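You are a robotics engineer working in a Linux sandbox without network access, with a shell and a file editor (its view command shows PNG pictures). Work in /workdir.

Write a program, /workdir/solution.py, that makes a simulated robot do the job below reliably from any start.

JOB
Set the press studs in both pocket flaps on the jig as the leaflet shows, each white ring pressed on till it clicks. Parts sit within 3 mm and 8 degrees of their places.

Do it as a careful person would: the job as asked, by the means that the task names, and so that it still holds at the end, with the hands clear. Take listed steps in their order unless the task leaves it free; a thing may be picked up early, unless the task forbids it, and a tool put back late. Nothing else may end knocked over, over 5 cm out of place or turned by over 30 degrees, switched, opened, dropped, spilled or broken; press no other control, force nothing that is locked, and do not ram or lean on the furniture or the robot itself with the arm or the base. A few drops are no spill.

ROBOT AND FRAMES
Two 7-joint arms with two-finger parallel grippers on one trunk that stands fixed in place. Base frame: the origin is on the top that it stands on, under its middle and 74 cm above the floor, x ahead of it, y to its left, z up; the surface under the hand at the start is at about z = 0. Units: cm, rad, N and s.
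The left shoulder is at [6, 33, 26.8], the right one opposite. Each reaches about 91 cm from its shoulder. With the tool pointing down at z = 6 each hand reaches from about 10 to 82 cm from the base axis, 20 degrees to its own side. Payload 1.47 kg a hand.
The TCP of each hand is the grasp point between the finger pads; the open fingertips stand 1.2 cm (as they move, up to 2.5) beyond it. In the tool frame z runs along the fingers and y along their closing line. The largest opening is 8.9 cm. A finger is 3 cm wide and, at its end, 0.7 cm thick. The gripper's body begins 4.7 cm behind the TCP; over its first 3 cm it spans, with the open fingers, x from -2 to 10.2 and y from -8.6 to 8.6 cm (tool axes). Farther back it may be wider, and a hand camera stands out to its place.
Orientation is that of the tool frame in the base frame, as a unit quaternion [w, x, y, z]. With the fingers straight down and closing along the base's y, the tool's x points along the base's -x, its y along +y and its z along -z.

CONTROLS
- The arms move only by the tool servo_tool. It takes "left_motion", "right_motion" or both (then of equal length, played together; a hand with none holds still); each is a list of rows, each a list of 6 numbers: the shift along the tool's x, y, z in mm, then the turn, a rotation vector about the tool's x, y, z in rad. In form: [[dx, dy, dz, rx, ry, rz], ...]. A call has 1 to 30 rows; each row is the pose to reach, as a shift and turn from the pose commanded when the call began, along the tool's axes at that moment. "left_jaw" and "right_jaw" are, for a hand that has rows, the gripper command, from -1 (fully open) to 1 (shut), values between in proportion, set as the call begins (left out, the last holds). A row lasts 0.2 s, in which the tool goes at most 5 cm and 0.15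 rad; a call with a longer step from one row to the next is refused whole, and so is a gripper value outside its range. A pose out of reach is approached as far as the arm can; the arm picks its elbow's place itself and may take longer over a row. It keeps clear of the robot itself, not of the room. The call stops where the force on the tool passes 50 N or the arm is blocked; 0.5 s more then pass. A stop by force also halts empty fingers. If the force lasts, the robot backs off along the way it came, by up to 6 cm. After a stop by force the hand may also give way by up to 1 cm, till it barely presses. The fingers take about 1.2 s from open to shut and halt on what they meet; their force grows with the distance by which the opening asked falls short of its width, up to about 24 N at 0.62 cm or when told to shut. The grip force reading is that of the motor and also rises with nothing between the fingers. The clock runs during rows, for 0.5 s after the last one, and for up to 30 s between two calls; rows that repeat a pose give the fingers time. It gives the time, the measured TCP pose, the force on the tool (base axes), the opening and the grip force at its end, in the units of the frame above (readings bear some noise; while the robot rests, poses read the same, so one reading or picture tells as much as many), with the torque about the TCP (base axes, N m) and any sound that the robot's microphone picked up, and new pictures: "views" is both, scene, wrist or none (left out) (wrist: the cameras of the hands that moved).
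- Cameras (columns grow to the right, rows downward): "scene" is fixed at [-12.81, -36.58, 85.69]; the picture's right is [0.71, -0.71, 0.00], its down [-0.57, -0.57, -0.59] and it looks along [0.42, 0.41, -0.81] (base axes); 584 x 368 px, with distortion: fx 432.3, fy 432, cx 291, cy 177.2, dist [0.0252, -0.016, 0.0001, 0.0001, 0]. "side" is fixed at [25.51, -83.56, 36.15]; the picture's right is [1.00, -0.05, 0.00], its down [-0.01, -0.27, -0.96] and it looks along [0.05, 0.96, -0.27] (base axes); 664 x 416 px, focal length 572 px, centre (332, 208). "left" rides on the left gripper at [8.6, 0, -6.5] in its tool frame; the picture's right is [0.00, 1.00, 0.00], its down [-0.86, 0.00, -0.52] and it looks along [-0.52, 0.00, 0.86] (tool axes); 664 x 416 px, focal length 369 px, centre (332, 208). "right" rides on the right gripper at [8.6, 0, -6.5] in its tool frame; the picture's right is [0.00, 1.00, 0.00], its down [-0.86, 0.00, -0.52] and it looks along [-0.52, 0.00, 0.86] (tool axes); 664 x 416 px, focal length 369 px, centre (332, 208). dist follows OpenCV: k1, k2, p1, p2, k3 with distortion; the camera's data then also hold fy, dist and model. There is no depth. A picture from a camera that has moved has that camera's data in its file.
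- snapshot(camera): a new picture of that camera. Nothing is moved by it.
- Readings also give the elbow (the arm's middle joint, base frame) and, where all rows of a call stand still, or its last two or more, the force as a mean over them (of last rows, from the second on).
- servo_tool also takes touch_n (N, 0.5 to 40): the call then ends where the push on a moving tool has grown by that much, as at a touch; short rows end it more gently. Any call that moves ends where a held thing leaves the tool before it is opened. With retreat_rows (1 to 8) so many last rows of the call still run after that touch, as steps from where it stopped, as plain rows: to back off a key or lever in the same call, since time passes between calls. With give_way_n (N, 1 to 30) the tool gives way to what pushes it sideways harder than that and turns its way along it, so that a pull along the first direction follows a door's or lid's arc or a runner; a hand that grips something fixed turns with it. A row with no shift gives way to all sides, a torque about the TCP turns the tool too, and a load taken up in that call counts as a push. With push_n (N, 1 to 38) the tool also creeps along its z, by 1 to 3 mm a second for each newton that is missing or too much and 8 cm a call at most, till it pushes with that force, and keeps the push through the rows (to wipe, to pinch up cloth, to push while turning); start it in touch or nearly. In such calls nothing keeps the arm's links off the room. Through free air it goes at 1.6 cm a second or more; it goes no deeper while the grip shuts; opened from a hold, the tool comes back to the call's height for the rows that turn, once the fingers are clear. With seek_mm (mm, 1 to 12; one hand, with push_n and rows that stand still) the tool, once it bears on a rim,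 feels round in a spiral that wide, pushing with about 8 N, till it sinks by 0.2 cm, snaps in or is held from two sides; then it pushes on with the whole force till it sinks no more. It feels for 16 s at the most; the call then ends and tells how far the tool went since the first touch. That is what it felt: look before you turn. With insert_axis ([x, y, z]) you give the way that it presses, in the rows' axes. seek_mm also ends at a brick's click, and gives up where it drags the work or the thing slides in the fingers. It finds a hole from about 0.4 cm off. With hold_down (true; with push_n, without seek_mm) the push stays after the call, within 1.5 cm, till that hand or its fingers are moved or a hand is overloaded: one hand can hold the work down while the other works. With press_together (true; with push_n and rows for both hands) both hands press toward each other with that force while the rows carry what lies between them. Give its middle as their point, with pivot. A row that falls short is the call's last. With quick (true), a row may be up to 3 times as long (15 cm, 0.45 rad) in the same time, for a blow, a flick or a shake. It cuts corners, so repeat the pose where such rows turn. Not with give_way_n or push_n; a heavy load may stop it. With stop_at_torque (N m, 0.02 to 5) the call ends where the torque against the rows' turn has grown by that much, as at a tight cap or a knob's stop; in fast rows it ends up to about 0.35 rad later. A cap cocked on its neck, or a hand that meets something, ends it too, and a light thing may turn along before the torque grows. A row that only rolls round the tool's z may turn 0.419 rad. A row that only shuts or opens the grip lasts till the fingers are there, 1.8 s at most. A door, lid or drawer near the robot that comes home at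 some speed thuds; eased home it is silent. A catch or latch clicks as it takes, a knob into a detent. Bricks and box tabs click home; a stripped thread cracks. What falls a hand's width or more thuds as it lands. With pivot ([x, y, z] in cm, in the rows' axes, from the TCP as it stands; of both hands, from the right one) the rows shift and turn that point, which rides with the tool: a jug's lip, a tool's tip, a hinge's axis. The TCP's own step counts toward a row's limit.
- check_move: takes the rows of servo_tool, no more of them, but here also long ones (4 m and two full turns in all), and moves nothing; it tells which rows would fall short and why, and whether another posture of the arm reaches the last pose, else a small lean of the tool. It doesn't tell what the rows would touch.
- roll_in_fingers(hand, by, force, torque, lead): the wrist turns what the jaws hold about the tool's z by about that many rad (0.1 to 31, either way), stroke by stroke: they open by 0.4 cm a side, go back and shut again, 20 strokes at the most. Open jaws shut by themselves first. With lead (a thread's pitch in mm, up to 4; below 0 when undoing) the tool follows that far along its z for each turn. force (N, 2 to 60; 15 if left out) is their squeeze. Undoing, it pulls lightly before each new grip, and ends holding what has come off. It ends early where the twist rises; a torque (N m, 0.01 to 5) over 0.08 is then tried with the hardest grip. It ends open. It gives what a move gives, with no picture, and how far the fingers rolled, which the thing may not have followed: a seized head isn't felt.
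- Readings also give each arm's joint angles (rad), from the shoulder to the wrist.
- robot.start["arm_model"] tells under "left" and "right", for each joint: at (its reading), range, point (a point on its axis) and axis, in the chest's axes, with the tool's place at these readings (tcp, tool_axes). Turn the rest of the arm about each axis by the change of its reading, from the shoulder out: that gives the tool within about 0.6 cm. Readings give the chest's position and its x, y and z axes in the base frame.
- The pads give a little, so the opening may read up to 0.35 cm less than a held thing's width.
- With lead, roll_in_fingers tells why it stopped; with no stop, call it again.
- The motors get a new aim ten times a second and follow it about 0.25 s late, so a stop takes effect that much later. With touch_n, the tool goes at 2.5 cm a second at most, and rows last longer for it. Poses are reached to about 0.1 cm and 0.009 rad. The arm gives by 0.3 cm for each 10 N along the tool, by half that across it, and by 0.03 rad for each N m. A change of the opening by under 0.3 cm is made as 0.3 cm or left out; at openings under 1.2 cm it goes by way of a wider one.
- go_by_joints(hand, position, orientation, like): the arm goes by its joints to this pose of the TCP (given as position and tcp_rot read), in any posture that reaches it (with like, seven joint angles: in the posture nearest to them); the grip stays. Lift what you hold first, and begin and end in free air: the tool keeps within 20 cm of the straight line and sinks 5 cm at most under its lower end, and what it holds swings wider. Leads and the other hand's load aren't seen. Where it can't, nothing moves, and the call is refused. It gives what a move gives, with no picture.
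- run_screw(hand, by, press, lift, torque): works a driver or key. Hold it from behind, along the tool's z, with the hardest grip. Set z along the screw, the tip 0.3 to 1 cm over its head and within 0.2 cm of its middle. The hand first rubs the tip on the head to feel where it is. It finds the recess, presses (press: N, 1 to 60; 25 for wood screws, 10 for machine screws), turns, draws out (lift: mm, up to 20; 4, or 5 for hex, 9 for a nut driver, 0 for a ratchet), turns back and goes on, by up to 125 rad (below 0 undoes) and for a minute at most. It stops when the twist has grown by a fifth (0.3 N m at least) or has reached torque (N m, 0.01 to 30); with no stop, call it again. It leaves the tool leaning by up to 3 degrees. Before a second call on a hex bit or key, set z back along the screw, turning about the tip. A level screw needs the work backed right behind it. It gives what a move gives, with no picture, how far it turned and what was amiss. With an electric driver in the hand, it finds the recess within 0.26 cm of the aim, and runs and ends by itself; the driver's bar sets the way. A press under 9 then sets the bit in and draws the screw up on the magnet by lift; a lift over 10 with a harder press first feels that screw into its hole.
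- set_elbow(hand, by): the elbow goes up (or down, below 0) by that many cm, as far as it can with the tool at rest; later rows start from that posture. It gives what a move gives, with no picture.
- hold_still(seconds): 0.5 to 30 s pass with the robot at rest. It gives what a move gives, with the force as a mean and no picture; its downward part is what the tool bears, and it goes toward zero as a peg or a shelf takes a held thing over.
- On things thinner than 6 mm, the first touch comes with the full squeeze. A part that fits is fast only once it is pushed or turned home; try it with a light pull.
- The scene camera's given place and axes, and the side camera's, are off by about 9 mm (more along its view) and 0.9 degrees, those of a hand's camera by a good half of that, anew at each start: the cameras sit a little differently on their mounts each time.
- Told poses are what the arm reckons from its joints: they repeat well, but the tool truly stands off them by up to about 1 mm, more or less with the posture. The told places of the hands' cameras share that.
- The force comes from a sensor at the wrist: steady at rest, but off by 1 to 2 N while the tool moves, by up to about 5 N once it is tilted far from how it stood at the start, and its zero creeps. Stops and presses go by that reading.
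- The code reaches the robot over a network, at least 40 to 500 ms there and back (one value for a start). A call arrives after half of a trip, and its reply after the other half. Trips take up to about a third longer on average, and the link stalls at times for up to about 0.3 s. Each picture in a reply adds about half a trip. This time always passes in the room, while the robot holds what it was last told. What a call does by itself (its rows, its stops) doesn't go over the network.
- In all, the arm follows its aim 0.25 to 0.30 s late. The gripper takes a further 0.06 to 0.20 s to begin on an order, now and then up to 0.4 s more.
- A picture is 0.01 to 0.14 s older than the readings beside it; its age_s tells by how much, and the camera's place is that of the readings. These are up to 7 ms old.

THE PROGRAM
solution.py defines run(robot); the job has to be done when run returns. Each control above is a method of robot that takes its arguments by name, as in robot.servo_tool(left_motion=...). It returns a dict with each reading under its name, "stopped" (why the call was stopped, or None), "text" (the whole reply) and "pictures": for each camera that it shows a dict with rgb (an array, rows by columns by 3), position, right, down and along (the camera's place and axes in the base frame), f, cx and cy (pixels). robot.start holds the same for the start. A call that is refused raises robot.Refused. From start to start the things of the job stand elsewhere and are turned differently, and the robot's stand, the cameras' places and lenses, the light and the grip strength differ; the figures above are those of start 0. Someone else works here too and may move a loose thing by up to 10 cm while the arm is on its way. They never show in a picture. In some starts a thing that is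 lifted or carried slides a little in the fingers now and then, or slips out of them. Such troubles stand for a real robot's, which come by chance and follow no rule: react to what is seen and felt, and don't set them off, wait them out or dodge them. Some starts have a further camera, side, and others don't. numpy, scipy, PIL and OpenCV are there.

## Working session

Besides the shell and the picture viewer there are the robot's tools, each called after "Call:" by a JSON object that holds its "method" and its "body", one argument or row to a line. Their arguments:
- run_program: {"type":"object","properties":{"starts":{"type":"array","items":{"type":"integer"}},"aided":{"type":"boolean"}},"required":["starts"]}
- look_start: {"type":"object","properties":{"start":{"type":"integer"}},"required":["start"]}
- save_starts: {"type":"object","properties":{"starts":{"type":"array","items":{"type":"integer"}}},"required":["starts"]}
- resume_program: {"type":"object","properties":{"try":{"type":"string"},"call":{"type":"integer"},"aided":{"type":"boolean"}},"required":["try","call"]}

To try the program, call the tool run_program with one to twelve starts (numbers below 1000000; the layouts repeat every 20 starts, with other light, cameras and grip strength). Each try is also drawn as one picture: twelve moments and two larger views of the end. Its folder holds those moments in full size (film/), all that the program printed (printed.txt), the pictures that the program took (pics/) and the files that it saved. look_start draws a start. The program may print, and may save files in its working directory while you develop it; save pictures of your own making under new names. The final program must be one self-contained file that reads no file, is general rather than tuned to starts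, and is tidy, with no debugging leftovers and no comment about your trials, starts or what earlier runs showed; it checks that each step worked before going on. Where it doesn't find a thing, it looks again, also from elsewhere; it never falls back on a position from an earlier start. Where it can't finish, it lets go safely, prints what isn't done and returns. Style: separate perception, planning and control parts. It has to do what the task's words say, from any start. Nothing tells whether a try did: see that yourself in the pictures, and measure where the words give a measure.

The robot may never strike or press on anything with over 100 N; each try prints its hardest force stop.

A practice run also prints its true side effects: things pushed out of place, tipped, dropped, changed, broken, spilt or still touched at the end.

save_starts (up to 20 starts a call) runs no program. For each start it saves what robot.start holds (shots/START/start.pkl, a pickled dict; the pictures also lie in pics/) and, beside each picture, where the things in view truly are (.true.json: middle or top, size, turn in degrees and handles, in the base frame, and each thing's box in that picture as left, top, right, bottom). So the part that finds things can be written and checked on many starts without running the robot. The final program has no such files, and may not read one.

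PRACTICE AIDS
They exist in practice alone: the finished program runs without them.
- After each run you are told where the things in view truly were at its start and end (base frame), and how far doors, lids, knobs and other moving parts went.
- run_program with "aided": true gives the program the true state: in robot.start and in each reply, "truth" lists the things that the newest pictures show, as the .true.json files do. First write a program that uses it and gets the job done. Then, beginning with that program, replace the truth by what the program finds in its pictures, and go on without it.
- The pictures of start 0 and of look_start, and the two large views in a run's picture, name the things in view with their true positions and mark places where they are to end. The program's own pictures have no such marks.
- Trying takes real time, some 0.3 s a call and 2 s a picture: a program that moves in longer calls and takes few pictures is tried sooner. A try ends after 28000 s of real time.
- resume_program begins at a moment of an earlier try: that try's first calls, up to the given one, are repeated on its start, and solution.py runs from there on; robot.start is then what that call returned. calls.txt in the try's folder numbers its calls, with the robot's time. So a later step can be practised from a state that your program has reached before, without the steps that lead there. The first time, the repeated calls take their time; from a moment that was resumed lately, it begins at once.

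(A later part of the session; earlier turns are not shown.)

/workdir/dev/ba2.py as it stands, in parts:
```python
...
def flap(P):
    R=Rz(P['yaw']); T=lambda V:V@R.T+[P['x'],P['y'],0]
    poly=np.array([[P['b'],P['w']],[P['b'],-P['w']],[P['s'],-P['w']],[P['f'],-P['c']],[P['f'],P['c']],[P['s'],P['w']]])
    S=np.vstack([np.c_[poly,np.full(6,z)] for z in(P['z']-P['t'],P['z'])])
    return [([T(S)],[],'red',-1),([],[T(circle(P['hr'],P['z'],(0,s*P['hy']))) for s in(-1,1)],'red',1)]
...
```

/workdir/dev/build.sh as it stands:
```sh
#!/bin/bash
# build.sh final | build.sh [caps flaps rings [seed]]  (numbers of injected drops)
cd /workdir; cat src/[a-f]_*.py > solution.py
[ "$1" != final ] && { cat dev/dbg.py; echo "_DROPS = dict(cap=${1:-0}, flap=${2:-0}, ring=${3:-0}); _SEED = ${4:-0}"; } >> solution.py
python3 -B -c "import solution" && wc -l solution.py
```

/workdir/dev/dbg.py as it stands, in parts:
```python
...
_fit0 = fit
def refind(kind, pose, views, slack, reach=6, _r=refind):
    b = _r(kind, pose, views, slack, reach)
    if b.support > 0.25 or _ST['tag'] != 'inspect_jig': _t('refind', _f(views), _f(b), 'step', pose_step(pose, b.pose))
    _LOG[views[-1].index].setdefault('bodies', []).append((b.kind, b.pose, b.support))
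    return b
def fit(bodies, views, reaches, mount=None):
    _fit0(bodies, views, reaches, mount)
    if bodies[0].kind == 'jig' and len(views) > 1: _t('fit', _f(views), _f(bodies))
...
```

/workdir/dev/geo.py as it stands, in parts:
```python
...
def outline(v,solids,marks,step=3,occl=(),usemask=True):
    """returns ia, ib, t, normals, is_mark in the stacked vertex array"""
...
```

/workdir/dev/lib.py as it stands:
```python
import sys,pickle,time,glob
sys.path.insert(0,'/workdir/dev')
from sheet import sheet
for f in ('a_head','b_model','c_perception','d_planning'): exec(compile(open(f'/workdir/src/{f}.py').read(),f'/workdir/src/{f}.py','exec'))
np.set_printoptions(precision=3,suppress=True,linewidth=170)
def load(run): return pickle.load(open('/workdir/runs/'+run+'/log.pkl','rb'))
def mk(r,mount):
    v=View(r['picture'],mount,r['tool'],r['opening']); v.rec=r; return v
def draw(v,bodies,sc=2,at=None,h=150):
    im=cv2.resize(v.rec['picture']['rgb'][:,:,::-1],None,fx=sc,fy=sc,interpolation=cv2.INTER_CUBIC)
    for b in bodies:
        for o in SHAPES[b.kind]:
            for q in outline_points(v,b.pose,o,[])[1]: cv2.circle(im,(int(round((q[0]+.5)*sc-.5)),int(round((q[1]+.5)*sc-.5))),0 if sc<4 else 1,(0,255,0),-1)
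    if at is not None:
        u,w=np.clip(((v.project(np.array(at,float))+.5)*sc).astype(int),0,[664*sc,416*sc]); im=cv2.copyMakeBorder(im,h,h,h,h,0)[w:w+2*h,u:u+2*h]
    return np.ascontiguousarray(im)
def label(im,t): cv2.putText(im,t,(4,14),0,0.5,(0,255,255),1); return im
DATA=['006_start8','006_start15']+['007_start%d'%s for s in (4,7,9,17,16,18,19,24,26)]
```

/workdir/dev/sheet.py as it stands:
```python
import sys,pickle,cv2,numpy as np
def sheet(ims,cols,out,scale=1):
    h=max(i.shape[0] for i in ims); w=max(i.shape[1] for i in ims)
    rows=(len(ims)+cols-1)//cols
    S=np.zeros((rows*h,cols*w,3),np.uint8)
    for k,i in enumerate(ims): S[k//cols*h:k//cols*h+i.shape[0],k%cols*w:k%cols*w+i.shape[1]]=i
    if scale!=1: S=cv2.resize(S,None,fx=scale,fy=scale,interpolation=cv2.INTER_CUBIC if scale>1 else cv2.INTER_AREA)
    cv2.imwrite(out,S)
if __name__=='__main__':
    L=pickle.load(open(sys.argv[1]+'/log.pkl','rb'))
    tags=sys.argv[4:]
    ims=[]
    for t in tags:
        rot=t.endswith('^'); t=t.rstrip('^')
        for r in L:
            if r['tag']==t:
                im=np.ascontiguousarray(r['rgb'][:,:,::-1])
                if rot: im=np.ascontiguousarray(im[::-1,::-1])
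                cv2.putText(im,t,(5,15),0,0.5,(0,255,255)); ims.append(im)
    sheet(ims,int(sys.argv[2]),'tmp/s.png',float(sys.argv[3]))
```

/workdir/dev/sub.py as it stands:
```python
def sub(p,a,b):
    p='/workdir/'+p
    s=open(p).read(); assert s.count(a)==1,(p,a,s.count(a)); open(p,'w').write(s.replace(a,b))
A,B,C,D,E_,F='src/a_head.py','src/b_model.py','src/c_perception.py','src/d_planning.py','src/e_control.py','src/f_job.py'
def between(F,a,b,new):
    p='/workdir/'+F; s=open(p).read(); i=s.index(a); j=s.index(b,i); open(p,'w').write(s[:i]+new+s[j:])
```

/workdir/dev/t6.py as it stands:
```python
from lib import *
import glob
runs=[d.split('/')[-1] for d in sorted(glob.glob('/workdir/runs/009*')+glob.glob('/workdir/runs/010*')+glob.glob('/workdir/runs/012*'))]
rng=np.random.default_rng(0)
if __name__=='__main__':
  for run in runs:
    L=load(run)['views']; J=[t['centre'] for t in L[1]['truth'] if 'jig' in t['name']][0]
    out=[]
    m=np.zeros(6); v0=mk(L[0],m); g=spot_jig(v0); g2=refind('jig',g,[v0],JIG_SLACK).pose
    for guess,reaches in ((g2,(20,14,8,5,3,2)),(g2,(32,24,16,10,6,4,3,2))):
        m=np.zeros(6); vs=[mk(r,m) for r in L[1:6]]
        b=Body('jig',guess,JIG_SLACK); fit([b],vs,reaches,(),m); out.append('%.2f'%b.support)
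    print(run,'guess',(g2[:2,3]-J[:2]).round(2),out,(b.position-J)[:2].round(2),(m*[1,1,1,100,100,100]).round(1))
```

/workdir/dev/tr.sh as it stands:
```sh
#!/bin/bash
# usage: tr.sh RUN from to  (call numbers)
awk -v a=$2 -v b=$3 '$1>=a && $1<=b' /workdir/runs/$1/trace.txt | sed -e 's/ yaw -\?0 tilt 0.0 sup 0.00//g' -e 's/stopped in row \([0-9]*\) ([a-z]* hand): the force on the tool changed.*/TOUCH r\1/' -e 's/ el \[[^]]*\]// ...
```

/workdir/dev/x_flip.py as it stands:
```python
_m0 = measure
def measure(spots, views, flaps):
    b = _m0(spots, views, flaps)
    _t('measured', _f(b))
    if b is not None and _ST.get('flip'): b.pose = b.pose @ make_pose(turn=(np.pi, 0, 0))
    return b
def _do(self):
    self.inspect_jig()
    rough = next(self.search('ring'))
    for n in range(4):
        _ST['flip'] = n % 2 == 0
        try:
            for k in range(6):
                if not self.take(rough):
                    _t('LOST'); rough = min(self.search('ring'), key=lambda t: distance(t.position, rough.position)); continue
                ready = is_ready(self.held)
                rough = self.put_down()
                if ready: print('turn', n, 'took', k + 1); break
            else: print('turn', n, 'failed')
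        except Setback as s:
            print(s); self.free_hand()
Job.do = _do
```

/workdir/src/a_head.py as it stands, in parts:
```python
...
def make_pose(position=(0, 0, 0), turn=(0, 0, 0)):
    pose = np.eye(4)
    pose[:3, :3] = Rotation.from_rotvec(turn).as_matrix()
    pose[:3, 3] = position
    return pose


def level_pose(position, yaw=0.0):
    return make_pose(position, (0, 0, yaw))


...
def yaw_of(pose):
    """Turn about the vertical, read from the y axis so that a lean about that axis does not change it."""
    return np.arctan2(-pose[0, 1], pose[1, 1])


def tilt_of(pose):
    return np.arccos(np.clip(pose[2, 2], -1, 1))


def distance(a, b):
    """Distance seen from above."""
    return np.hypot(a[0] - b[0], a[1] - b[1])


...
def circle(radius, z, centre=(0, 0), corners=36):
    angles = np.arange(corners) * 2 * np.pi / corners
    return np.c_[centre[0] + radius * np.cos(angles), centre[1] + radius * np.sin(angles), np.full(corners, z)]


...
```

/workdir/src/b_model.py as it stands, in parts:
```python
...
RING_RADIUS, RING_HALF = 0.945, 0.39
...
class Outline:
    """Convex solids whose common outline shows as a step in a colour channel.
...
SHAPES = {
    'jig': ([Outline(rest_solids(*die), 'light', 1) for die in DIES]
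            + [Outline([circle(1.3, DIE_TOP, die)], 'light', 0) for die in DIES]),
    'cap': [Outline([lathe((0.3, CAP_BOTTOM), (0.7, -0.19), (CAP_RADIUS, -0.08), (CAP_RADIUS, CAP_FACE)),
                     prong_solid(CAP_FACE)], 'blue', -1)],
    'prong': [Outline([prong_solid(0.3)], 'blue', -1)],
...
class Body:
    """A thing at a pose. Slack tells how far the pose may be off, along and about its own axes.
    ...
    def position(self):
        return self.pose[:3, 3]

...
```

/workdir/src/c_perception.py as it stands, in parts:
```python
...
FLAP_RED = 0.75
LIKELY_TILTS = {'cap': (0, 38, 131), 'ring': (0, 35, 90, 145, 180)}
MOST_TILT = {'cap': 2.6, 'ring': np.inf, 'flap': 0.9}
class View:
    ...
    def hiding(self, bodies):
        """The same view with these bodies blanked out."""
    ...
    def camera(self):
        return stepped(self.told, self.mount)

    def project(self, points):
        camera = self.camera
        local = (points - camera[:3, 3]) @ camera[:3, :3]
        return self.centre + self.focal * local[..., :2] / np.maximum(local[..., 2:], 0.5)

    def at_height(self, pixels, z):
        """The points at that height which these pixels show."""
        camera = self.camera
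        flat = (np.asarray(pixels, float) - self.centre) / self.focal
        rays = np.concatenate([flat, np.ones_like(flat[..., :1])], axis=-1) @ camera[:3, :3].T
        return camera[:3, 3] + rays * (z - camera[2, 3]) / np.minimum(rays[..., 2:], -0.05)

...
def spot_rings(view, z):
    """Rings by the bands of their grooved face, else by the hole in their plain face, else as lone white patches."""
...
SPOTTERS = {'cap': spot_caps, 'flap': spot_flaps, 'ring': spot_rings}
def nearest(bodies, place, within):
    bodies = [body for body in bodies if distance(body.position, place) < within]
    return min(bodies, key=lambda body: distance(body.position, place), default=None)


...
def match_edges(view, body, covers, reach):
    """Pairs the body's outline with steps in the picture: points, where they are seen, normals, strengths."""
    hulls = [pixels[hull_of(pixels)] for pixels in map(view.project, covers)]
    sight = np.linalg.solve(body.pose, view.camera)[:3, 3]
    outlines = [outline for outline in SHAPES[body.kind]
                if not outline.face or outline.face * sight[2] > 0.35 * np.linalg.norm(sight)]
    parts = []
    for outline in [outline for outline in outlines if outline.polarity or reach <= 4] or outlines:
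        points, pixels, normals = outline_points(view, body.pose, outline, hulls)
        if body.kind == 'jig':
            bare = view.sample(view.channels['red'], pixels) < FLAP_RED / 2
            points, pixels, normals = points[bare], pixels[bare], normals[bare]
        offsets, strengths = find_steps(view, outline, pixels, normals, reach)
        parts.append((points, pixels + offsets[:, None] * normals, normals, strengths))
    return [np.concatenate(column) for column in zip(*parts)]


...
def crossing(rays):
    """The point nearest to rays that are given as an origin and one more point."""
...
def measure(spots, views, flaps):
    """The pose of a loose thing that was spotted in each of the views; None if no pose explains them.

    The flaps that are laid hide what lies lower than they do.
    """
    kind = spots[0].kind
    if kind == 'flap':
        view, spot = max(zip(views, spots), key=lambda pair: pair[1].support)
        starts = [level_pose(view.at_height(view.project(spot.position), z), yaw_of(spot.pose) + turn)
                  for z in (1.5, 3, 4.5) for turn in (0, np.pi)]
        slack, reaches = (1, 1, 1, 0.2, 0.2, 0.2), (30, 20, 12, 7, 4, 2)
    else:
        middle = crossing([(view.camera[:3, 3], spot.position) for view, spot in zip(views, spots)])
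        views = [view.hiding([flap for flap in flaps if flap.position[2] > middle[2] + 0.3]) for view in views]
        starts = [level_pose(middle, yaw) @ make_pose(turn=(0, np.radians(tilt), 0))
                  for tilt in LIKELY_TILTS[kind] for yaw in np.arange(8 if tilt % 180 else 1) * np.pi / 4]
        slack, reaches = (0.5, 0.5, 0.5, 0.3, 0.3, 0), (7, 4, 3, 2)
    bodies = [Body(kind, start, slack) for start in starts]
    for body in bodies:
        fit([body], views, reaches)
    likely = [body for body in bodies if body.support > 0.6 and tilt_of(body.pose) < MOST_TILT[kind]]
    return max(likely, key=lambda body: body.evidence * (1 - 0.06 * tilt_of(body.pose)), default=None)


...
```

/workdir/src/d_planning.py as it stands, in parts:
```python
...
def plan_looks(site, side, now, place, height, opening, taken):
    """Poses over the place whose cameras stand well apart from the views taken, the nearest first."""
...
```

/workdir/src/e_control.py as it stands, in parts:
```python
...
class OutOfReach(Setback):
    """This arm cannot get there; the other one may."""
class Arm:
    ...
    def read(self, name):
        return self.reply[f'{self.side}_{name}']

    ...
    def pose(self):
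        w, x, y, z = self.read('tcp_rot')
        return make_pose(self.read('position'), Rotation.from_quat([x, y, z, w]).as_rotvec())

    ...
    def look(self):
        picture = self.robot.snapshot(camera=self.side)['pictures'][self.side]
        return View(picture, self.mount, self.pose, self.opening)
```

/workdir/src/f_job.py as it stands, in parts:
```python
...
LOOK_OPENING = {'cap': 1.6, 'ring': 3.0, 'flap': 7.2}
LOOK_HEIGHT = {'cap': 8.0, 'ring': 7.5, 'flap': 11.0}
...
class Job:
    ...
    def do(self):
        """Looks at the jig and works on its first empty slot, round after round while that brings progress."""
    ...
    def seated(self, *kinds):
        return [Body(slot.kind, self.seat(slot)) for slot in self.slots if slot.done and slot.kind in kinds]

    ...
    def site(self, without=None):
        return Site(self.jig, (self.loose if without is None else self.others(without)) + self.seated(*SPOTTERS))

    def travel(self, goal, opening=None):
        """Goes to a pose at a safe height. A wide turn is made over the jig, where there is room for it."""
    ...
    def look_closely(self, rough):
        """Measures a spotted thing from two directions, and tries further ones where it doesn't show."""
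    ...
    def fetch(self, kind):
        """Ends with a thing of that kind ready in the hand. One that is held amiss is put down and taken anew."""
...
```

```bash
cd /workdir; for r in 015_start2 015_start7; do echo $r; dev/tr.sh $r 0 330 210 | grep -E "measured|pick <|TOUCH|LOST|grip|!!|TILTED|put_down|None" | grep -v "servo_tool.*w [23]\.[0-9]* 0\.[0-9] None" | sed -e 's/<ring //; s/servo_tool right//' | head -60; done
```

```text
015_start2
 1 2 go_by_joints left [38.01, 26.97, 50.0] F [0.1, 0.3, 0.0] w 8.87 0.0 [ 0.3 -0.3 -0.1 1.6 -0. 1.9 -1.9] None 
 2 4 go_by_joints right [40.83, -6.14, 26.05] F [0.1, -0.3, 0.7] w 8.87 0.1 [ 0.1 0.2 0.4 1.7 0.3 1.6 -2.4] None 
 8 12 go_by_joints right [30.93, 0.99, 15.98] F [-0.4, -0.2, 0.3] w 1.56 0.0 [ 1. -0.1 -0.1 2.3 -0. 0.9 -2.2] None 
 27 41 measured [ 31.68 -15. 1.88] yaw -0 tilt 1.9 sup 0.93>
 28 41 pick [ 31.68 -15. 1.88] yaw 180 tilt 178.1 sup 0.93> <grasp [ 31.47 -16.16 4.29] y-100 l56 open 3.0 cost -15.0>
 32 51  [31.46, -16.16, 4.29] F [0.4, 0.5, -0.1] w 1.88 27.6 None 
 33 53 grip [-1.33 0. 2.33] axis [-0.82 -0.03 0.58]
 33 53 put_down 
 42 70 TILTED ring [33.7, -15.9, 1.8] 90
 46 75 measured None
 50 80 measured [ 33.71 -15.9 1.82] yaw -160 tilt 89.8 sup 0.80>
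 51 80 pick [ 33.71 -15.9 1.82] yaw 20 tilt 90.2 sup 0.80> <grasp [ 34.35 -15.67 3.99] y-160 l-15 open 2.5 cost -8.0>
 56 93  [34.38, -15.66, 3.98] F [-0.1, -0.2, 0.7] w 1.84 27.1 None 
 57 96 grip [-0.13 0. 2.31] axis [ 0.97 0. -0.25]
 57 96 put_down 
 70 118 measured [ 48.45 -16.5 1.34] yaw 0 tilt 5.4 sup 0.79>
 71 118 pick [ 48.45 -16.5 1.34] yaw -180 tilt 174.6 sup 0.79> <grasp [ 47.34 -16.91 3.74] y-160 l56 open 3.0 cost -15.0>
 76 130  [47.32, -16.86, 3.76] F [-0.4, 1.2, -0.4] w 1.84 26.8 None 
 77 133 grip [-1.33 0. 2.35] axis [-0.77 0.03 0.63]
 77 133 put_down 
 86 148 TILTED ring [36.7, -12.0, 1.9] 90
 90 154 measured None
 94 159 measured None
 99 170 measured [ 36.71 -11.97 1.87] yaw 41 tilt 90.1 sup 0.71>
100 170 pick [ 36.71 -11.97 1.87] yaw -139 tilt 89.9 sup 0.71> <grasp [ 36.35 -12.55 4.04] y58 l-15 open 2.5 cost -5.6>
105 183  [36.32, -12.47, 4.06] F [0.0, -0.1, -0.2] w 1.96 26.9 None 
106 185 grip [-0.02 0. 2.39] axis [ 0.92 0.29 -0.25]
106 185 put_down 
116 210 TILTED ring [45.6, -7.6, 1.3] 180
120 215 measured [45.52 -7.59 1.27] yaw 0 tilt 177.2 sup 0.87>
121 215 pick [45.52 -7.59 1.27] yaw -180 tilt 2.8 sup 0.87> <grasp [45.52 -7.59 3.6 ] y-90 l-0 open 3.0 cost 0.0>
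124 219 LOST
158 273 measured [45.55 -7.63 1.23] yaw -136 tilt 177.9 sup 0.92>
159 273 pick [45.55 -7.63 1.23] yaw 44 tilt 2.1 sup 0.92> <grasp [45.55 -7.63 3.56] y-30 l-0 open 3.0 cost 0.0>
161 275 LOST
195 328 measured [45.56 -7.64 1.24] yaw 45 tilt 175.9 sup 0.86>
196 328 pick [45.56 -7.64 1.24] yaw 45 tilt 175.9 sup 0.86> <grasp [44.53 -8.23 3.65] y-150 l56 open 3.0 cost -15.0>
201 340  [44.58, -8.26, 3.67] F [-0.3, 1.2, -0.3] w 1.88 27.2 None 
202 342 grip [-1.35 0. 2.34] axis [-0.79 -0.02 0.61]
202 342 put_down 
211 357 TILTED ring [35.5, -13.5, 1.9] 90
215 363 measured None
219 368 measured [ 35.49 -13.67 2.12] yaw -164 tilt 97.0 sup 0.61>
220 368 pick [ 35.49 -13.67 2.12] yaw -164 tilt 97.0 sup 0.61> <grasp [ 35.49 -13.67 4.27] y-164 l-0 open 2.7 cost 0.0>
223 376 LOST
258 434 measured [ 35.47 -13.59 1.78] yaw -161 tilt 89.1 sup 0.90>
259 434 pick [ 35.47 -13.59 1.78] yaw -161 tilt 89.1 sup 0.90> <grasp [ 35.47 -13.59 3.93] y-161 l-0 open 2.7 cost 0.0>
264 444  [35.41, -13.5, 3.93] F [-0.5, -0.2, 0.5] w 1.84 27.0 None 
265 446 grip [0.02 0. 2.12] axis [-1. -0. -0.01]
265 446 put_down 
278 465 measured [ 36.01 -13.21 1.31] yaw -0 tilt 6.0 sup 0.77>
279 465 pick [ 36.01 -13.21 1.31] yaw -0 tilt 6.0 sup 0.77> <grasp [ 36.01 -13.21 3.63] y150 l-0 open 3.0 cost 0.0>
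284 474  [36.03, -13.16, 3.62] F [-0.3, -0.3, 0.3] w 1.88 26.8 None 
285 476 grip [-0.02 0. 2.32] axis [ 0. 0. -1.]
285 476 put_down 
298 493 measured [ 35.18 -13.57 1.26] yaw 0 tilt 5.7 sup 0.83>
299 493 pick [ 35.18 -13.57 1.26] yaw -180 tilt 174.3 sup 0.83> <grasp [ 33.99 -13.57 3.66] y-180 l56 open 3.0 cost -15.0>
304 505  [34.09, -13.58, 3.68] F [-0.8, 1.3, -0.3] w 1.84 27.2 None 
305 508 grip [-1.36 0. 2.3 ] axis [-0.77 -0.02 0.64]
305 508 put_down 
015_start7
 1 2 go_by_joints left [37.96, 26.97, 50.05] F [0.0, 0.1, 0.5] w 8.88 0.1 [ 0.3 -0.3 -0.1 1.6 -0. 1.9 -1.9] None 
 2 4 go_by_joints right [40.86, -6.14, 26.04] F [0.1, 0.1, -0.1] w 8.88 0.1 [ 0.1 0.2 0.4 1.7 0.3 1.6 -2.4] None 
 23 32 TILTED cap [32.1, 20.2, 1.9] 30
 26 35 measured [ 31.71 -15.02 1.8 ] yaw 89 tilt 2.9 sup 0.91>
 27 35 pick [ 31.71 -15.02 1.8 ] yaw -91 tilt 177.1 sup 0.91> <grasp [ 31.5 -16.19 4.21] y-100 l56 open 3.0 cost -15.0>
 31 45  [31.38, -16.1, 4.21] F [0.6, 0.3, 0.7] w 1.84 23.3 None 
 32 47 grip [-1.34 0. 2.3 ] axis [-0.82 -0.05 0.57]
 32 47 put_down 
 41 62 TILTED ring [35.5, -16.6, 1.9] 90
 45 67 measured None
 49 72 measured [ 35.42 -16.66 1.82] yaw 18 tilt 90.1 sup 0.61>
 50 72 pick [ 35.42 -16.66 1.82] yaw -162 tilt 89.9 sup 0.61> <grasp [ 35.22 -16.66 4.12] y1 l-15 open 2.5 cost -4.6>
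 53 78 LOST
 87 128 measured [ 35.47 -16.63 1.85] yaw 21 tilt 89.4 sup 0.91>
 88 128 pick [ 35.47 -16.63 1.85] yaw -159 tilt 90.6 sup 0.91> <grasp [ 34.78 -16.67 4.03] y4 l-15 open 2.5 cost -5.6>
 93 137  [34.79, -16.69, 4.01] F [0.1, -0.2, 0.2] w 2.0 24.2 None 
 94 139 grip [-0.09 0. 2.33] axis [ 0.93 -0.29 -0.23]
 94 139 put_down 
104 162 TILTED ring [44.1, -7.7, 1.3] 180
108 166 measured [44.07 -7.64 1.21] yaw 0 tilt 176.3 sup 0.86>
109 166 pick [44.07 -7.64 1.21] yaw -180 tilt 3.7 sup 0.86> <grasp [44.07 -7.64 3.54] y-90 l-0 open 3.0 cost 0.0>
112 170 LOST
146 220 measured [44.1 -7.61 1.25] yaw 1 tilt 176.6 sup 0.90>
147 220 pick [44.1 -7.61 1.25] yaw -179 tilt 3.4 sup 0.90> <grasp [44.1 -7.61 3.58] y-120 l-0 open 3.0 cost 0.0>
149 222 LOST
183 275 measured [44.06 -7.61 1.26] yaw 45 tilt 176.3 sup 0.89>
184 275 pick [44.06 -7.61 1.26] yaw -135 tilt 3.7 sup 0.89> <grasp [44.06 -7.61 3.59] y-120 l-0 open 3.0 cost 0.0>
186 277 LOST
220 330 measured [44.07 -7.64 1.2 ] yaw 134 tilt 177.1 sup 0.88>
221 330 pick [44.07 -7.64 1.2 ] yaw 134 tilt 177.1 sup 0.88> <grasp [43.16 -8.41 3.61] y-140 l56 open 3.0 cost -15.0>
226 340  [43.18, -8.31, 3.56] F [-0.3, 0.3, 0.3] w 1.84 23.3 None 
227 343 grip [-1.3 0. 2.28] axis [-0.81 -0.04 0.58]
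227 343 put_down 
236 358 TILTED ring [36.8, -11.8, 1.9] 90
240 363 measured None
244 368 measured [ 36.84 -11.84 1.74] yaw -141 tilt 90.8 sup 0.82>
245 368 pick [ 36.84 -11.84 1.74] yaw -141 tilt 90.8 sup 0.82> <grasp [ 36.84 -11.84 3.89] y-141 l-0 open 2.7 cost 0.0>
250 380  [36.79, -11.76, 3.92] F [0.1, -0.2, -0.1] w 1.88 24.2 None 
251 382 grip [-0.03 0. 2.17] axis [-1. -0. 0.01]
251 382 put_down 
264 400 measured [ 37.4 -11.45 1.25] yaw 0 tilt 7.3 sup 0.80>
265 400 pick [ 37.4 -11.45 1.25] yaw 0 tilt 7.3 sup 0.80> <grasp [ 37.4 -11.45 3.58] y-90 l-0 open 3.0 cost 0.0>
270 408  [37.38, -11.42, 3.55] F [0.1, -0.4, 0.4] w 1.88 23.8 None 
271 411 grip [-0.04 0. 2.3 ] axis [ 0. 0. -1.]
271 411 put_down 
284 427 measured [ 36.66 -11.99 1.28] yaw 92 tilt 5.6 sup 0.75>
285 427 pick [ 36.66 -11.99 1.28] yaw -88 tilt 174.4 sup 0.75> <grasp [ 36.07 -13.01 3.69] y-120 l56 open 3.0 cost -15.0>
290 438  [36.02, -13.06, 3.7] F [-0.6, 0.3, 0.2] w 1.88 24.0 None 
291 440 grip [-1.3 0. 2.39] axis [-0.82 0.09 0.57]
291 440 put_down 
293 442  [36.93, -12.1, 8.95] F [-0.1, 0.4, 0.1] w 0.0 19.4 stopped in row 8 (right hand): the held thing left the tool; the commanded pose is now the measured one 
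293 442 !! put_down Setback('stopped in row 8 (right hand): the held thing left the tool; the commanded pose is now the measured one')
301 451 measured [ 36.68 -12.47 1.3 ] yaw 0 tilt 5.7 sup 0.78>
302 451 pick [ 36.68 -12.47 1.3 ] yaw 0 tilt 5.7 sup 0.78> <grasp [ 36.68 -12.47 3.63] y-180 l-0 open 3.0 cost 0.0>
307 459  [36.69, -12.48, 3.65] F [-0.1, -0.4, -0.4] w 1.88 24.5 None 
308 462 grip [-0.01 0. 2.35] axis [ 0. 0. -1.]
308 462 put_down 
```

```bash
cd /workdir/dev; cat > t11.py <<'E'
from lib import *
ims=[]
for run in sys.argv[1:]:
    L=load(run)['views']; prev=None; n=0
    for k,r in enumerate(L[:-1]):
        if r['tag']!='look_closely' or L[k+1]['tag']!='look_closely': continue
        T=[t for t in r['truth'] if t['name'].endswith('ring') and 60<t['tilt']<120]
        if not T: continue
        c=np.array(T[0]['centre'],float)
        if distance(c,r['tool'][:3,3])>3: continue
        vs=[mk(q,q['mount']) for q in L[k:k+2]]; z=r['tool'][2,3]-7.5
        sp=[nearest(spot_rings(v,z),c,2.5) for v in vs]
        if None in sp: print(run,k,'no spot'); continue
        mid=crossing([(v.camera[:3,3],s.position) for v,s in zip(vs,sp)])
        b=measure(sp,vs,[])
        print(run,k,'start err',(mid-c).round(2),None if b is None else ((b.position-c).round(2),round(np.degrees(tilt_of(b.pose))),round(b.support,2)))
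        n+=1
        if n<=6:
            for v,s in zip(vs,sp):
                im=draw(v,[b] if b else [],3,c,100); u=((v.project(s.position+[0,0,RING_HALF])-v.project(c))*3+100).astype(int); cv2.circle(im,tuple(u.tolist()),3,(0,0,255),-1)
                ims.append(label(im,f'{run[-2:]} {k}'))
sheet(ims,6,'/workdir/tmp/s.png',1)
E
python3 t11.py 015_start2 015_start7
```

```text
015_start2 10 start err [-0.26 -0.48 -0.33] None
015_start2 11 start err [-0.06 -0.01  0.28] (array([ 0.04, -0.02, -0.02]), 90, np.float64(0.84))
015_start2 17 start err [-0.19 -0.13  0.  ] None
015_start2 18 start err [-0.15  0.14  0.25] None
015_start2 19 start err [-0.09 -0.07 -0.01] (array([ 0.01,  0.04, -0.04]), 90, np.float64(0.72))
015_start2 49 start err [-0.26 -0.12  0.05] None
015_start2 50 start err [-0.04 -0.28  0.23] (array([-0.09, -0.  , -0.13]), 90, np.float64(0.89))
015_start2 62 start err [-0.1   0.08  0.41] (array([-0.03, -0.09, -0.11]), 89, np.float64(0.9))
015_start2 71 start err [-0.13 -0.09  0.34] None
015_start2 72 start err [-0.12 -0.08  0.25] (array([-0.02, -0.1 , -0.11]), 90, np.float64(0.83))
015_start2 126 start err [-0.21 -0.18  0.09] None
015_start2 127 start err [-0.02 -0.34  0.31] (array([-0.11,  0.01, -0.14]), 90, np.float64(0.91))
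015_start7 10 start err [-0.4  -0.17 -0.19] None
015_start7 11 start err [-0.25  0.19  0.29] (array([-0.11, -0.05, -0.07]), 89, np.float64(0.61))
015_start7 23 start err [-0.12 -0.13 -0.11] (array([-0.03, -0.03, -0.05]), 89, np.float64(0.91))
015_start7 65 start err [-0.11 -0.1   0.09] None
015_start7 66 start err [-0.14  0.09  0.2 ] (array([ 0.04, -0.04, -0.16]), 91, np.float64(0.87))
```

View /workdir/tmp/s.png

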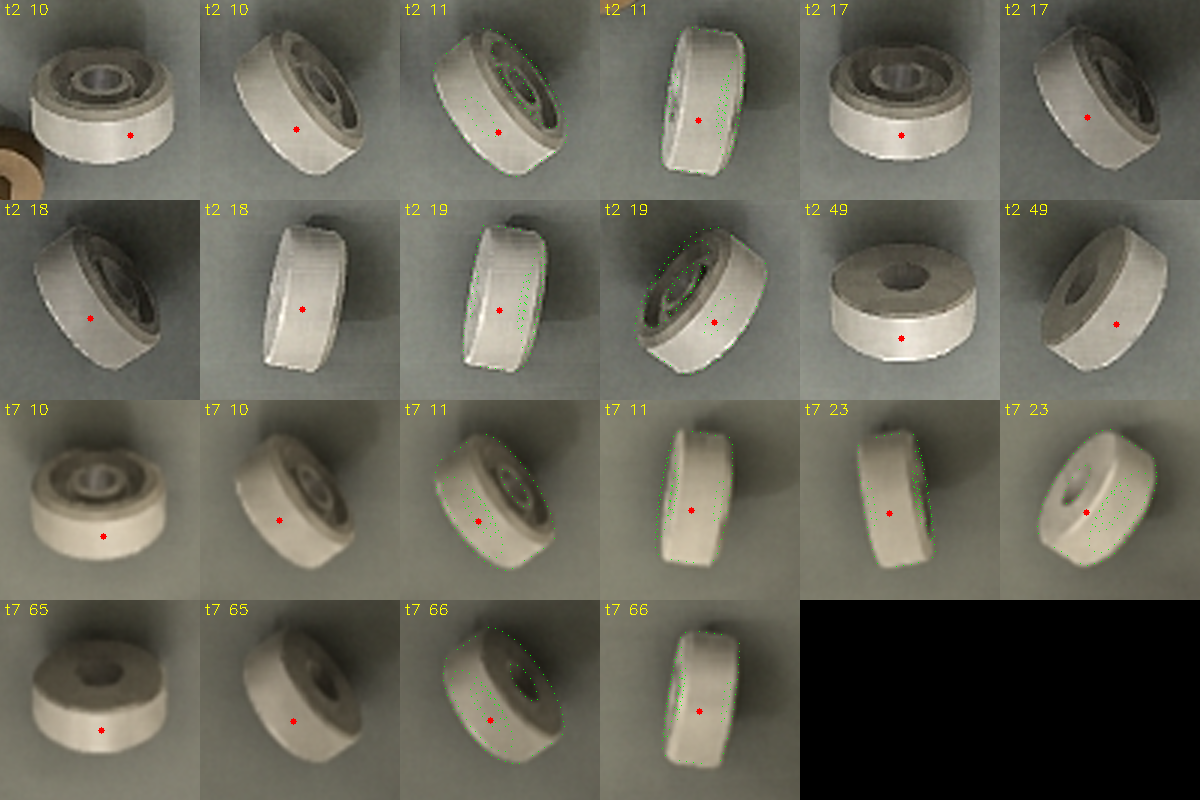

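```bash
cd /workdir/dev; cat > t12.py <<'E'
from lib import *
import lib
P=[]
for run in ['015_start2','015_start7']:
    L=load(run)['views']
    for k,r in enumerate(L[:-1]):
        if r['tag']!='look_closely' or L[k+1]['tag']!='look_closely': continue
        T=[t for t in r['truth'] if t['name'].endswith('ring') and distance(t['centre'],r['tool'][:3,3])<3]
        if not T: continue
        c=np.array(T[0]['centre'],float)
        vs=[mk(q,q['mount']) for q in L[k:k+2]]; z=r['tool'][2,3]-7.5
        sp=[nearest(spot_rings(v,z),c,2.5) for v in vs]
        if None not in sp: P.append((vs,sp,c,T[0]['tilt']))
src=open('/workdir/src/c_perception.py').read(); base=list(SHAPES['ring'])
def test(name,subs,extra=()):
    s=src
    for a,b in subs: assert a in s,a; s=s.replace(a,b)
    g=dict(vars(lib)); exec(s,g); SHAPES['ring'][:]=base+list(extra); out={}
    for vs,sp,c,tilt in P:
        b=g['measure'](sp,vs,[])
        out.setdefault(round(tilt/90),[]).append('--' if b is None else '%02d'%min(99,b.support*100)+('!' if np.linalg.norm(b.position-c)>.25 or abs(np.degrees(tilt_of(b.pose))-tilt)>9 else '')+(' y%d'%np.degrees(np.arctan2(b.pose[1,2],b.pose[0,2])) if 0 else ''))
    print(name); [print('  ',k*90,*v) for k,v in sorted(out.items())]
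hull=[("if outline.polarity or reach <= 4]","if outline.polarity or reach <= 4 or body.kind=='ring']")]
far=[("(7, 4, 3, 2)","(12, 8, 5, 3, 2)")]
rims=[Outline([circle(RING_RADIUS,-RING_HALF)],'light',0,face=-1),Outline([circle(RING_RADIUS,0.31)],'light',0,face=1)]
V={'base':([],()),'hull':(hull,()),'hull far':(hull+far,()),'rims':([],rims),'hull rims':(hull,rims),'hull far rims':(hull+far,rims)}
for n in list(V)[int(sys.argv[1])::2]: test(n,*V[n])
E
python3 t12.py 0 & python3 t12.py 1 > ../tmp/o2.txt; wait; cat ../tmp/o2.txt
```

```text
base
   0 93 79 76 82 88 91 80 77 78
   90 -- 84 -- -- 72 -- 88 90 -- 82 -- 90 -- 60 91 -- 86
   180 87 91 85 90 88 85 86 86 86 89 89 88
hull far
   0 96 80 77 76 86 93 77! 60! 64!
   90 -- 86 74 75 73 89 93 91 62! 87 88 91 68 74 83 80 84
   180 87 91 85 90 86 84 84 86 84 89 87 87
hull rims
   0 92 83 80 88 89 92 78 77 72
   90 -- 84 68! 76 72 -- 79 79 -- 82 -- 90 -- 60 85 77 83
   180 91 90 89 91 91 88 89 88 90 94 93 93
hull
   0 96 82 83 84 89 96 79 79 79
   90 -- 84 64! 76 72 90 88 90 -- 82 63 87 -- 62 85 79 84
   180 87 91 85 90 89 84 87 88 85 91 88 87
rims
   0 92 76 72 80 81 92 75 75 72!
   90 -- 84 -- 64 72 -- 88 79 -- 82 -- 90 -- 60 85 -- 86
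   180 91 92 89 90 91 88 90 88 90 94 92 93
hull far rims
   0 92 76 60! 69! 61! 93 72! 67! 61!
   90 61! 86 61! 76 73 86 79 79 60! 84 -- 80 -- 65 85 74 83
   180 91 90 89 90 89 88 89 88 90 94 93 93
```

```bash
cd /workdir/dev; cat > t13.py <<'E'
from lib import *
ims=[]
for run in ['015_start2','015_start7']:
    L=load(run)['views']; n=0
    for k,r in enumerate(L[:-1]):
        if r['tag']!='look_closely' or L[k+1]['tag']!='look_closely': continue
        T=[t for t in r['truth'] if t['name'].endswith('ring') and distance(t['centre'],r['tool'][:3,3])<3 and t['tilt']<10]
        if not T or n>2: continue
        n+=1; c=np.array(T[0]['centre'],float)
        vs=[mk(q,q['mount']) for q in L[k:k+2]]; z=r['tool'][2,3]-7.5
        sp=[nearest(spot_rings(v,z),c,2.5) for v in vs]; b=measure(sp,vs,[])
        for v in vs: ims.append(label(draw(v,[b],5,c,150),f'{run[-2:]} {k} {b.support:.2f}'))
sheet(ims,4,'/workdir/tmp/s.png',1)
E
python3 t13.py
```

```text
(no output)
```

View /workdir/tmp/s.png

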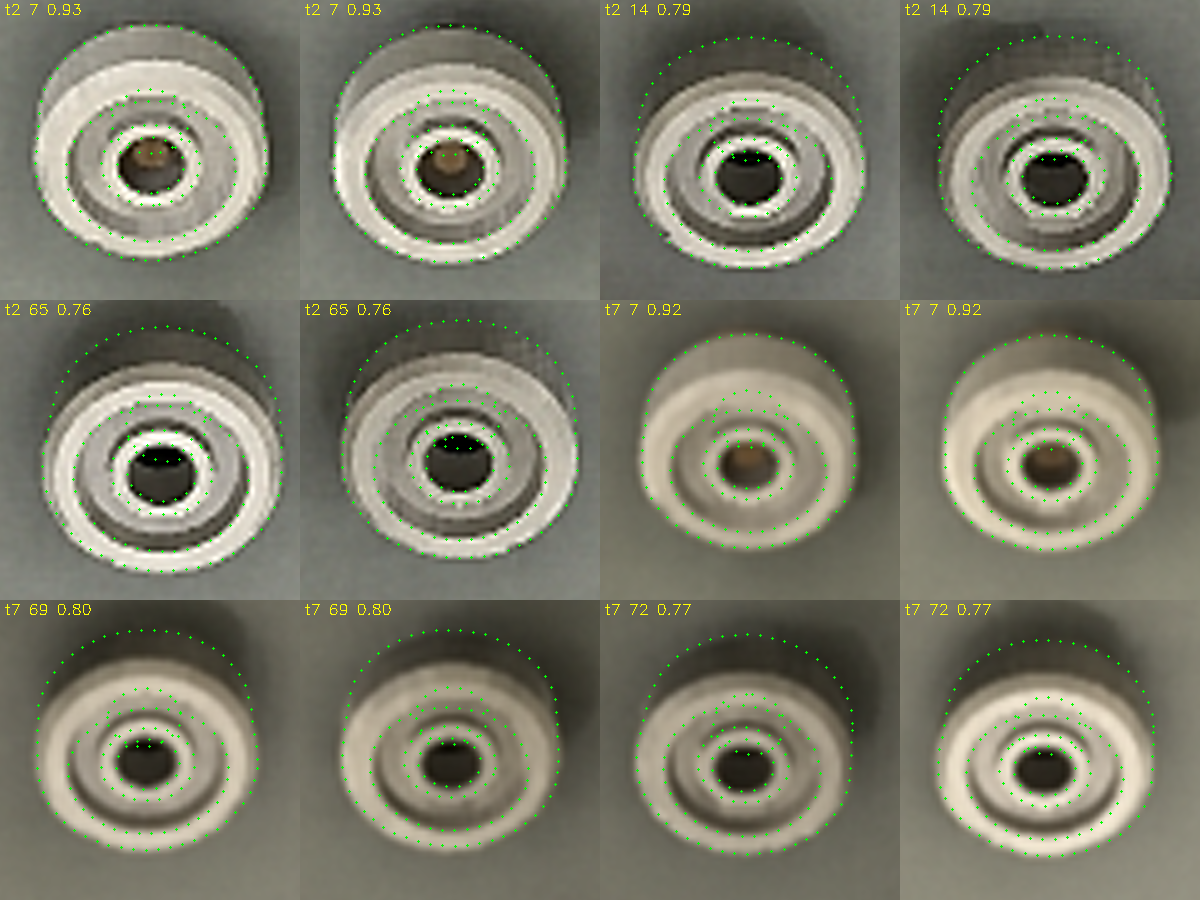

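```bash
cd /workdir/dev; cat > e6.py <<'E'
from sub import *
sub(C,"outline.polarity or reach <= 4]","outline.polarity or reach <= 7]")
between(C,"def measure(","def refind(",'''def measure(spots, views, flaps):
    """The pose of a loose thing that was spotted in each of the views; None if no pose explains them.

    The flaps that are laid hide what lies lower than they do. Of poses that fit alike, a level one is preferred.
    """
    kind = spots[0].kind
    if kind == 'flap':
        view, spot = max(zip(views, spots), key=lambda pair: pair[1].support)
        bodies = [Body(kind, level_pose(view.at_height(view.project(spot.position), z), yaw_of(spot.pose) + turn),
                       (1, 1, 1, 0.2, 0.2, 0.2)) for z in (1.5, 3, 4.5) for turn in (0, np.pi)]
        reaches = (30, 20, 12, 7, 4, 2)
    else:
        middle = crossing([(view.camera[:3, 3], spot.position) for view, spot in zip(views, spots)])
        views = [view.hiding([flap for flap in flaps if flap.position[2] > middle[2] + 0.3]) for view in views]
        bodies = [Body(kind, make_pose(middle, (0, tilt, 0)), (0.5, 0.5, 0.5, 0, 0, 0)) for tilt in LEVEL_TILTS[kind]]
        bodies += [Body(kind, level_pose(middle, yaw) @ make_pose(turn=(0, tilt, 0)), (0.5, 0.5, 0.5, 0.3, 0.3, 0))
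                   for tilt in LEANING_TILTS[kind] for yaw in np.arange(8) * np.pi / 4]
        reaches = (7, 7, 4, 3, 2)
    for body in bodies:
        fit([body], views, reaches)
    likely = [body for body in bodies if body.support > 0.6 and tilt_of(body.pose) < MOST_TILT[kind]]
    return max(likely, key=lambda body: body.evidence * (1 if body.slack[3] else 1.15), default=None)


''')
sub(C,"LIKELY_TILTS = {'cap': (0, 38, 131), 'ring': (0, 35, 90, 145, 180)}","LEVEL_TILTS = {'cap': [0], 'ring': [0, np.pi]}\nLEANING_TILTS = {'cap': np.radians([30, 131]), 'ring': np.radians([30, 90, 150])}")
E
python3 e6.py; cat > t14.py <<'E'
exec(open('t12.py').read().split("hull=[")[0]); test('now',[])
E
python3 t14.py & (python3 t_meas.py | head -12 | cut -c1-150;  python3 t10.py 013 ring; python3 t10.py 014 cap ) > ../tmp/o2.txt; wait; cat ../tmp/o2.txt
```

```text
now
   0 95 85 81 86 89 94 79 80 77
   90 65! 86 62! 76 73 91 88 89 60! 83 86 86 72! 64 84 79 83
   180 87 87 83 88 86 81 85 83 83 90 88 86
006_start8 cap0 no spot [False, True]
start8 cap1 err [ 0.06 -0.09 -0.03] tilt 132/131 sup 0.89
start15 cap1 err [ 0.15 -0.06 -0.07] tilt 0/0 sup 1.00
start4 cap1 err [-0.17  0.13  0.04] tilt 38/37 sup 0.95
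start4 cap3 err [-0.03  0.06 -0.04] tilt 41/43 sup 0.95
start7 cap3 err [ 0.    0.04 -0.04] tilt 28/30 sup 0.94
start9 cap0 err [-0.03 -0.02  0.07] tilt 35/35 sup 0.99
start17 cap1 err [ 0.08 -0.    0.03] tilt 38/38 sup 0.96
start16 ring0 err [ 0.16  0.02 -0.04] tilt 0/0 sup 0.97
007_start19 cap1 no spot [True, True]
start24 cap1 err [-0.09  0.11  0.05] tilt 39/37 sup 1.00
start24 cap3 err [ 0.07  0.02 -0.1 ] tilt 41/43 sup 0.97
013_start14 62 ring [29.4 -2.   4.7] 32 err [-0.1  -0.04  0.02] 1 sup 0.91
013_start22 62 ring [34.4  3.   4.7] 31 err [ 0.1  -0.02 -0.02] 2 sup 0.90
013_start39 76 ring [27.3  2.1  4.3] 180 err [-0.02 -0.05 -0.06] 0 sup 0.99
15 [-0.004 -0.01  -0.031  0.199  0.962  0.564] [0.056 0.049 0.035 0.511 0.028 0.014]Traceback (most recent call last):
  File "/workdir/dev/t10.py", line 9, in <module>
    kind={2:'cap',3:'ring',7:'flap'}[round(L[k]['opening'])]
         ~~~~~~~~~~~~~~~~~~~~~~~~~~~^^^^^^^^^^^^^^^^^^^^^^^^
KeyError: 1
```

```bash
cd /workdir/dev; sed -i "s/kind={2:'cap',/kind={1:'cap',2:'cap',/" t10.py; cat > e7.py <<'E'
from sub import *
between(F,"    def look_closely(","    def fetch(",'''    def look_closely(self, rough):
        """Measures a spotted thing from two directions, and from further ones till it shows clearly; or None."""
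        arm, kind, place = self.arm, rough.kind, rough.position
        taken, views, spots, best = [], [], [], None
        while len(taken) < 4 and len(taken) - len(views) < 2 and (best is None or best.support < 0.75):
            tools = plan_looks(self.site(), arm.side, arm.aim, place, LOOK_HEIGHT[kind], LOOK_OPENING[kind], taken)
            tool = next((tool for tool in tools if arm.reaches(tool)), None)
            if tool is None and len(taken) < 2:
                raise OutOfReach(f'the camera cannot get near a {kind}')
            if tool is None:
                break
            self.travel(tool, LOOK_OPENING[kind])
            taken.append(arm.look().hiding(self.seated(kind)))
            spot = nearest(SPOTTERS[kind](taken[-1], place[2]), place, 6 if kind == 'flap' else 2.5)
            if spot is not None:
                views.append(taken[-1])
                spots.append(spot)
                thing = measure(spots[-2:], views[-2:], self.seated('flap')) if len(views) > 1 else None
                if thing is not None and (best is None or thing.support > best.support):
                    best = thing
        return best

''')
E
python3 e7.py; python3 t6.py | tail -15; cd ..; dev/build.sh 0 2 3
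```

```text
1510 solution.pyTraceback (most recent call last):
  File "/workdir/dev/t6.py", line 12, in <module>
    b=Body('jig',guess,JIG_SLACK); fit([b],vs,reaches,(),m); out.append('%.2f'%b.support)
                                   ~~~^^^^^^^^^^^^^^^^^^^^^
TypeError: fit() takes from 3 to 4 positional arguments but 5 were given
```

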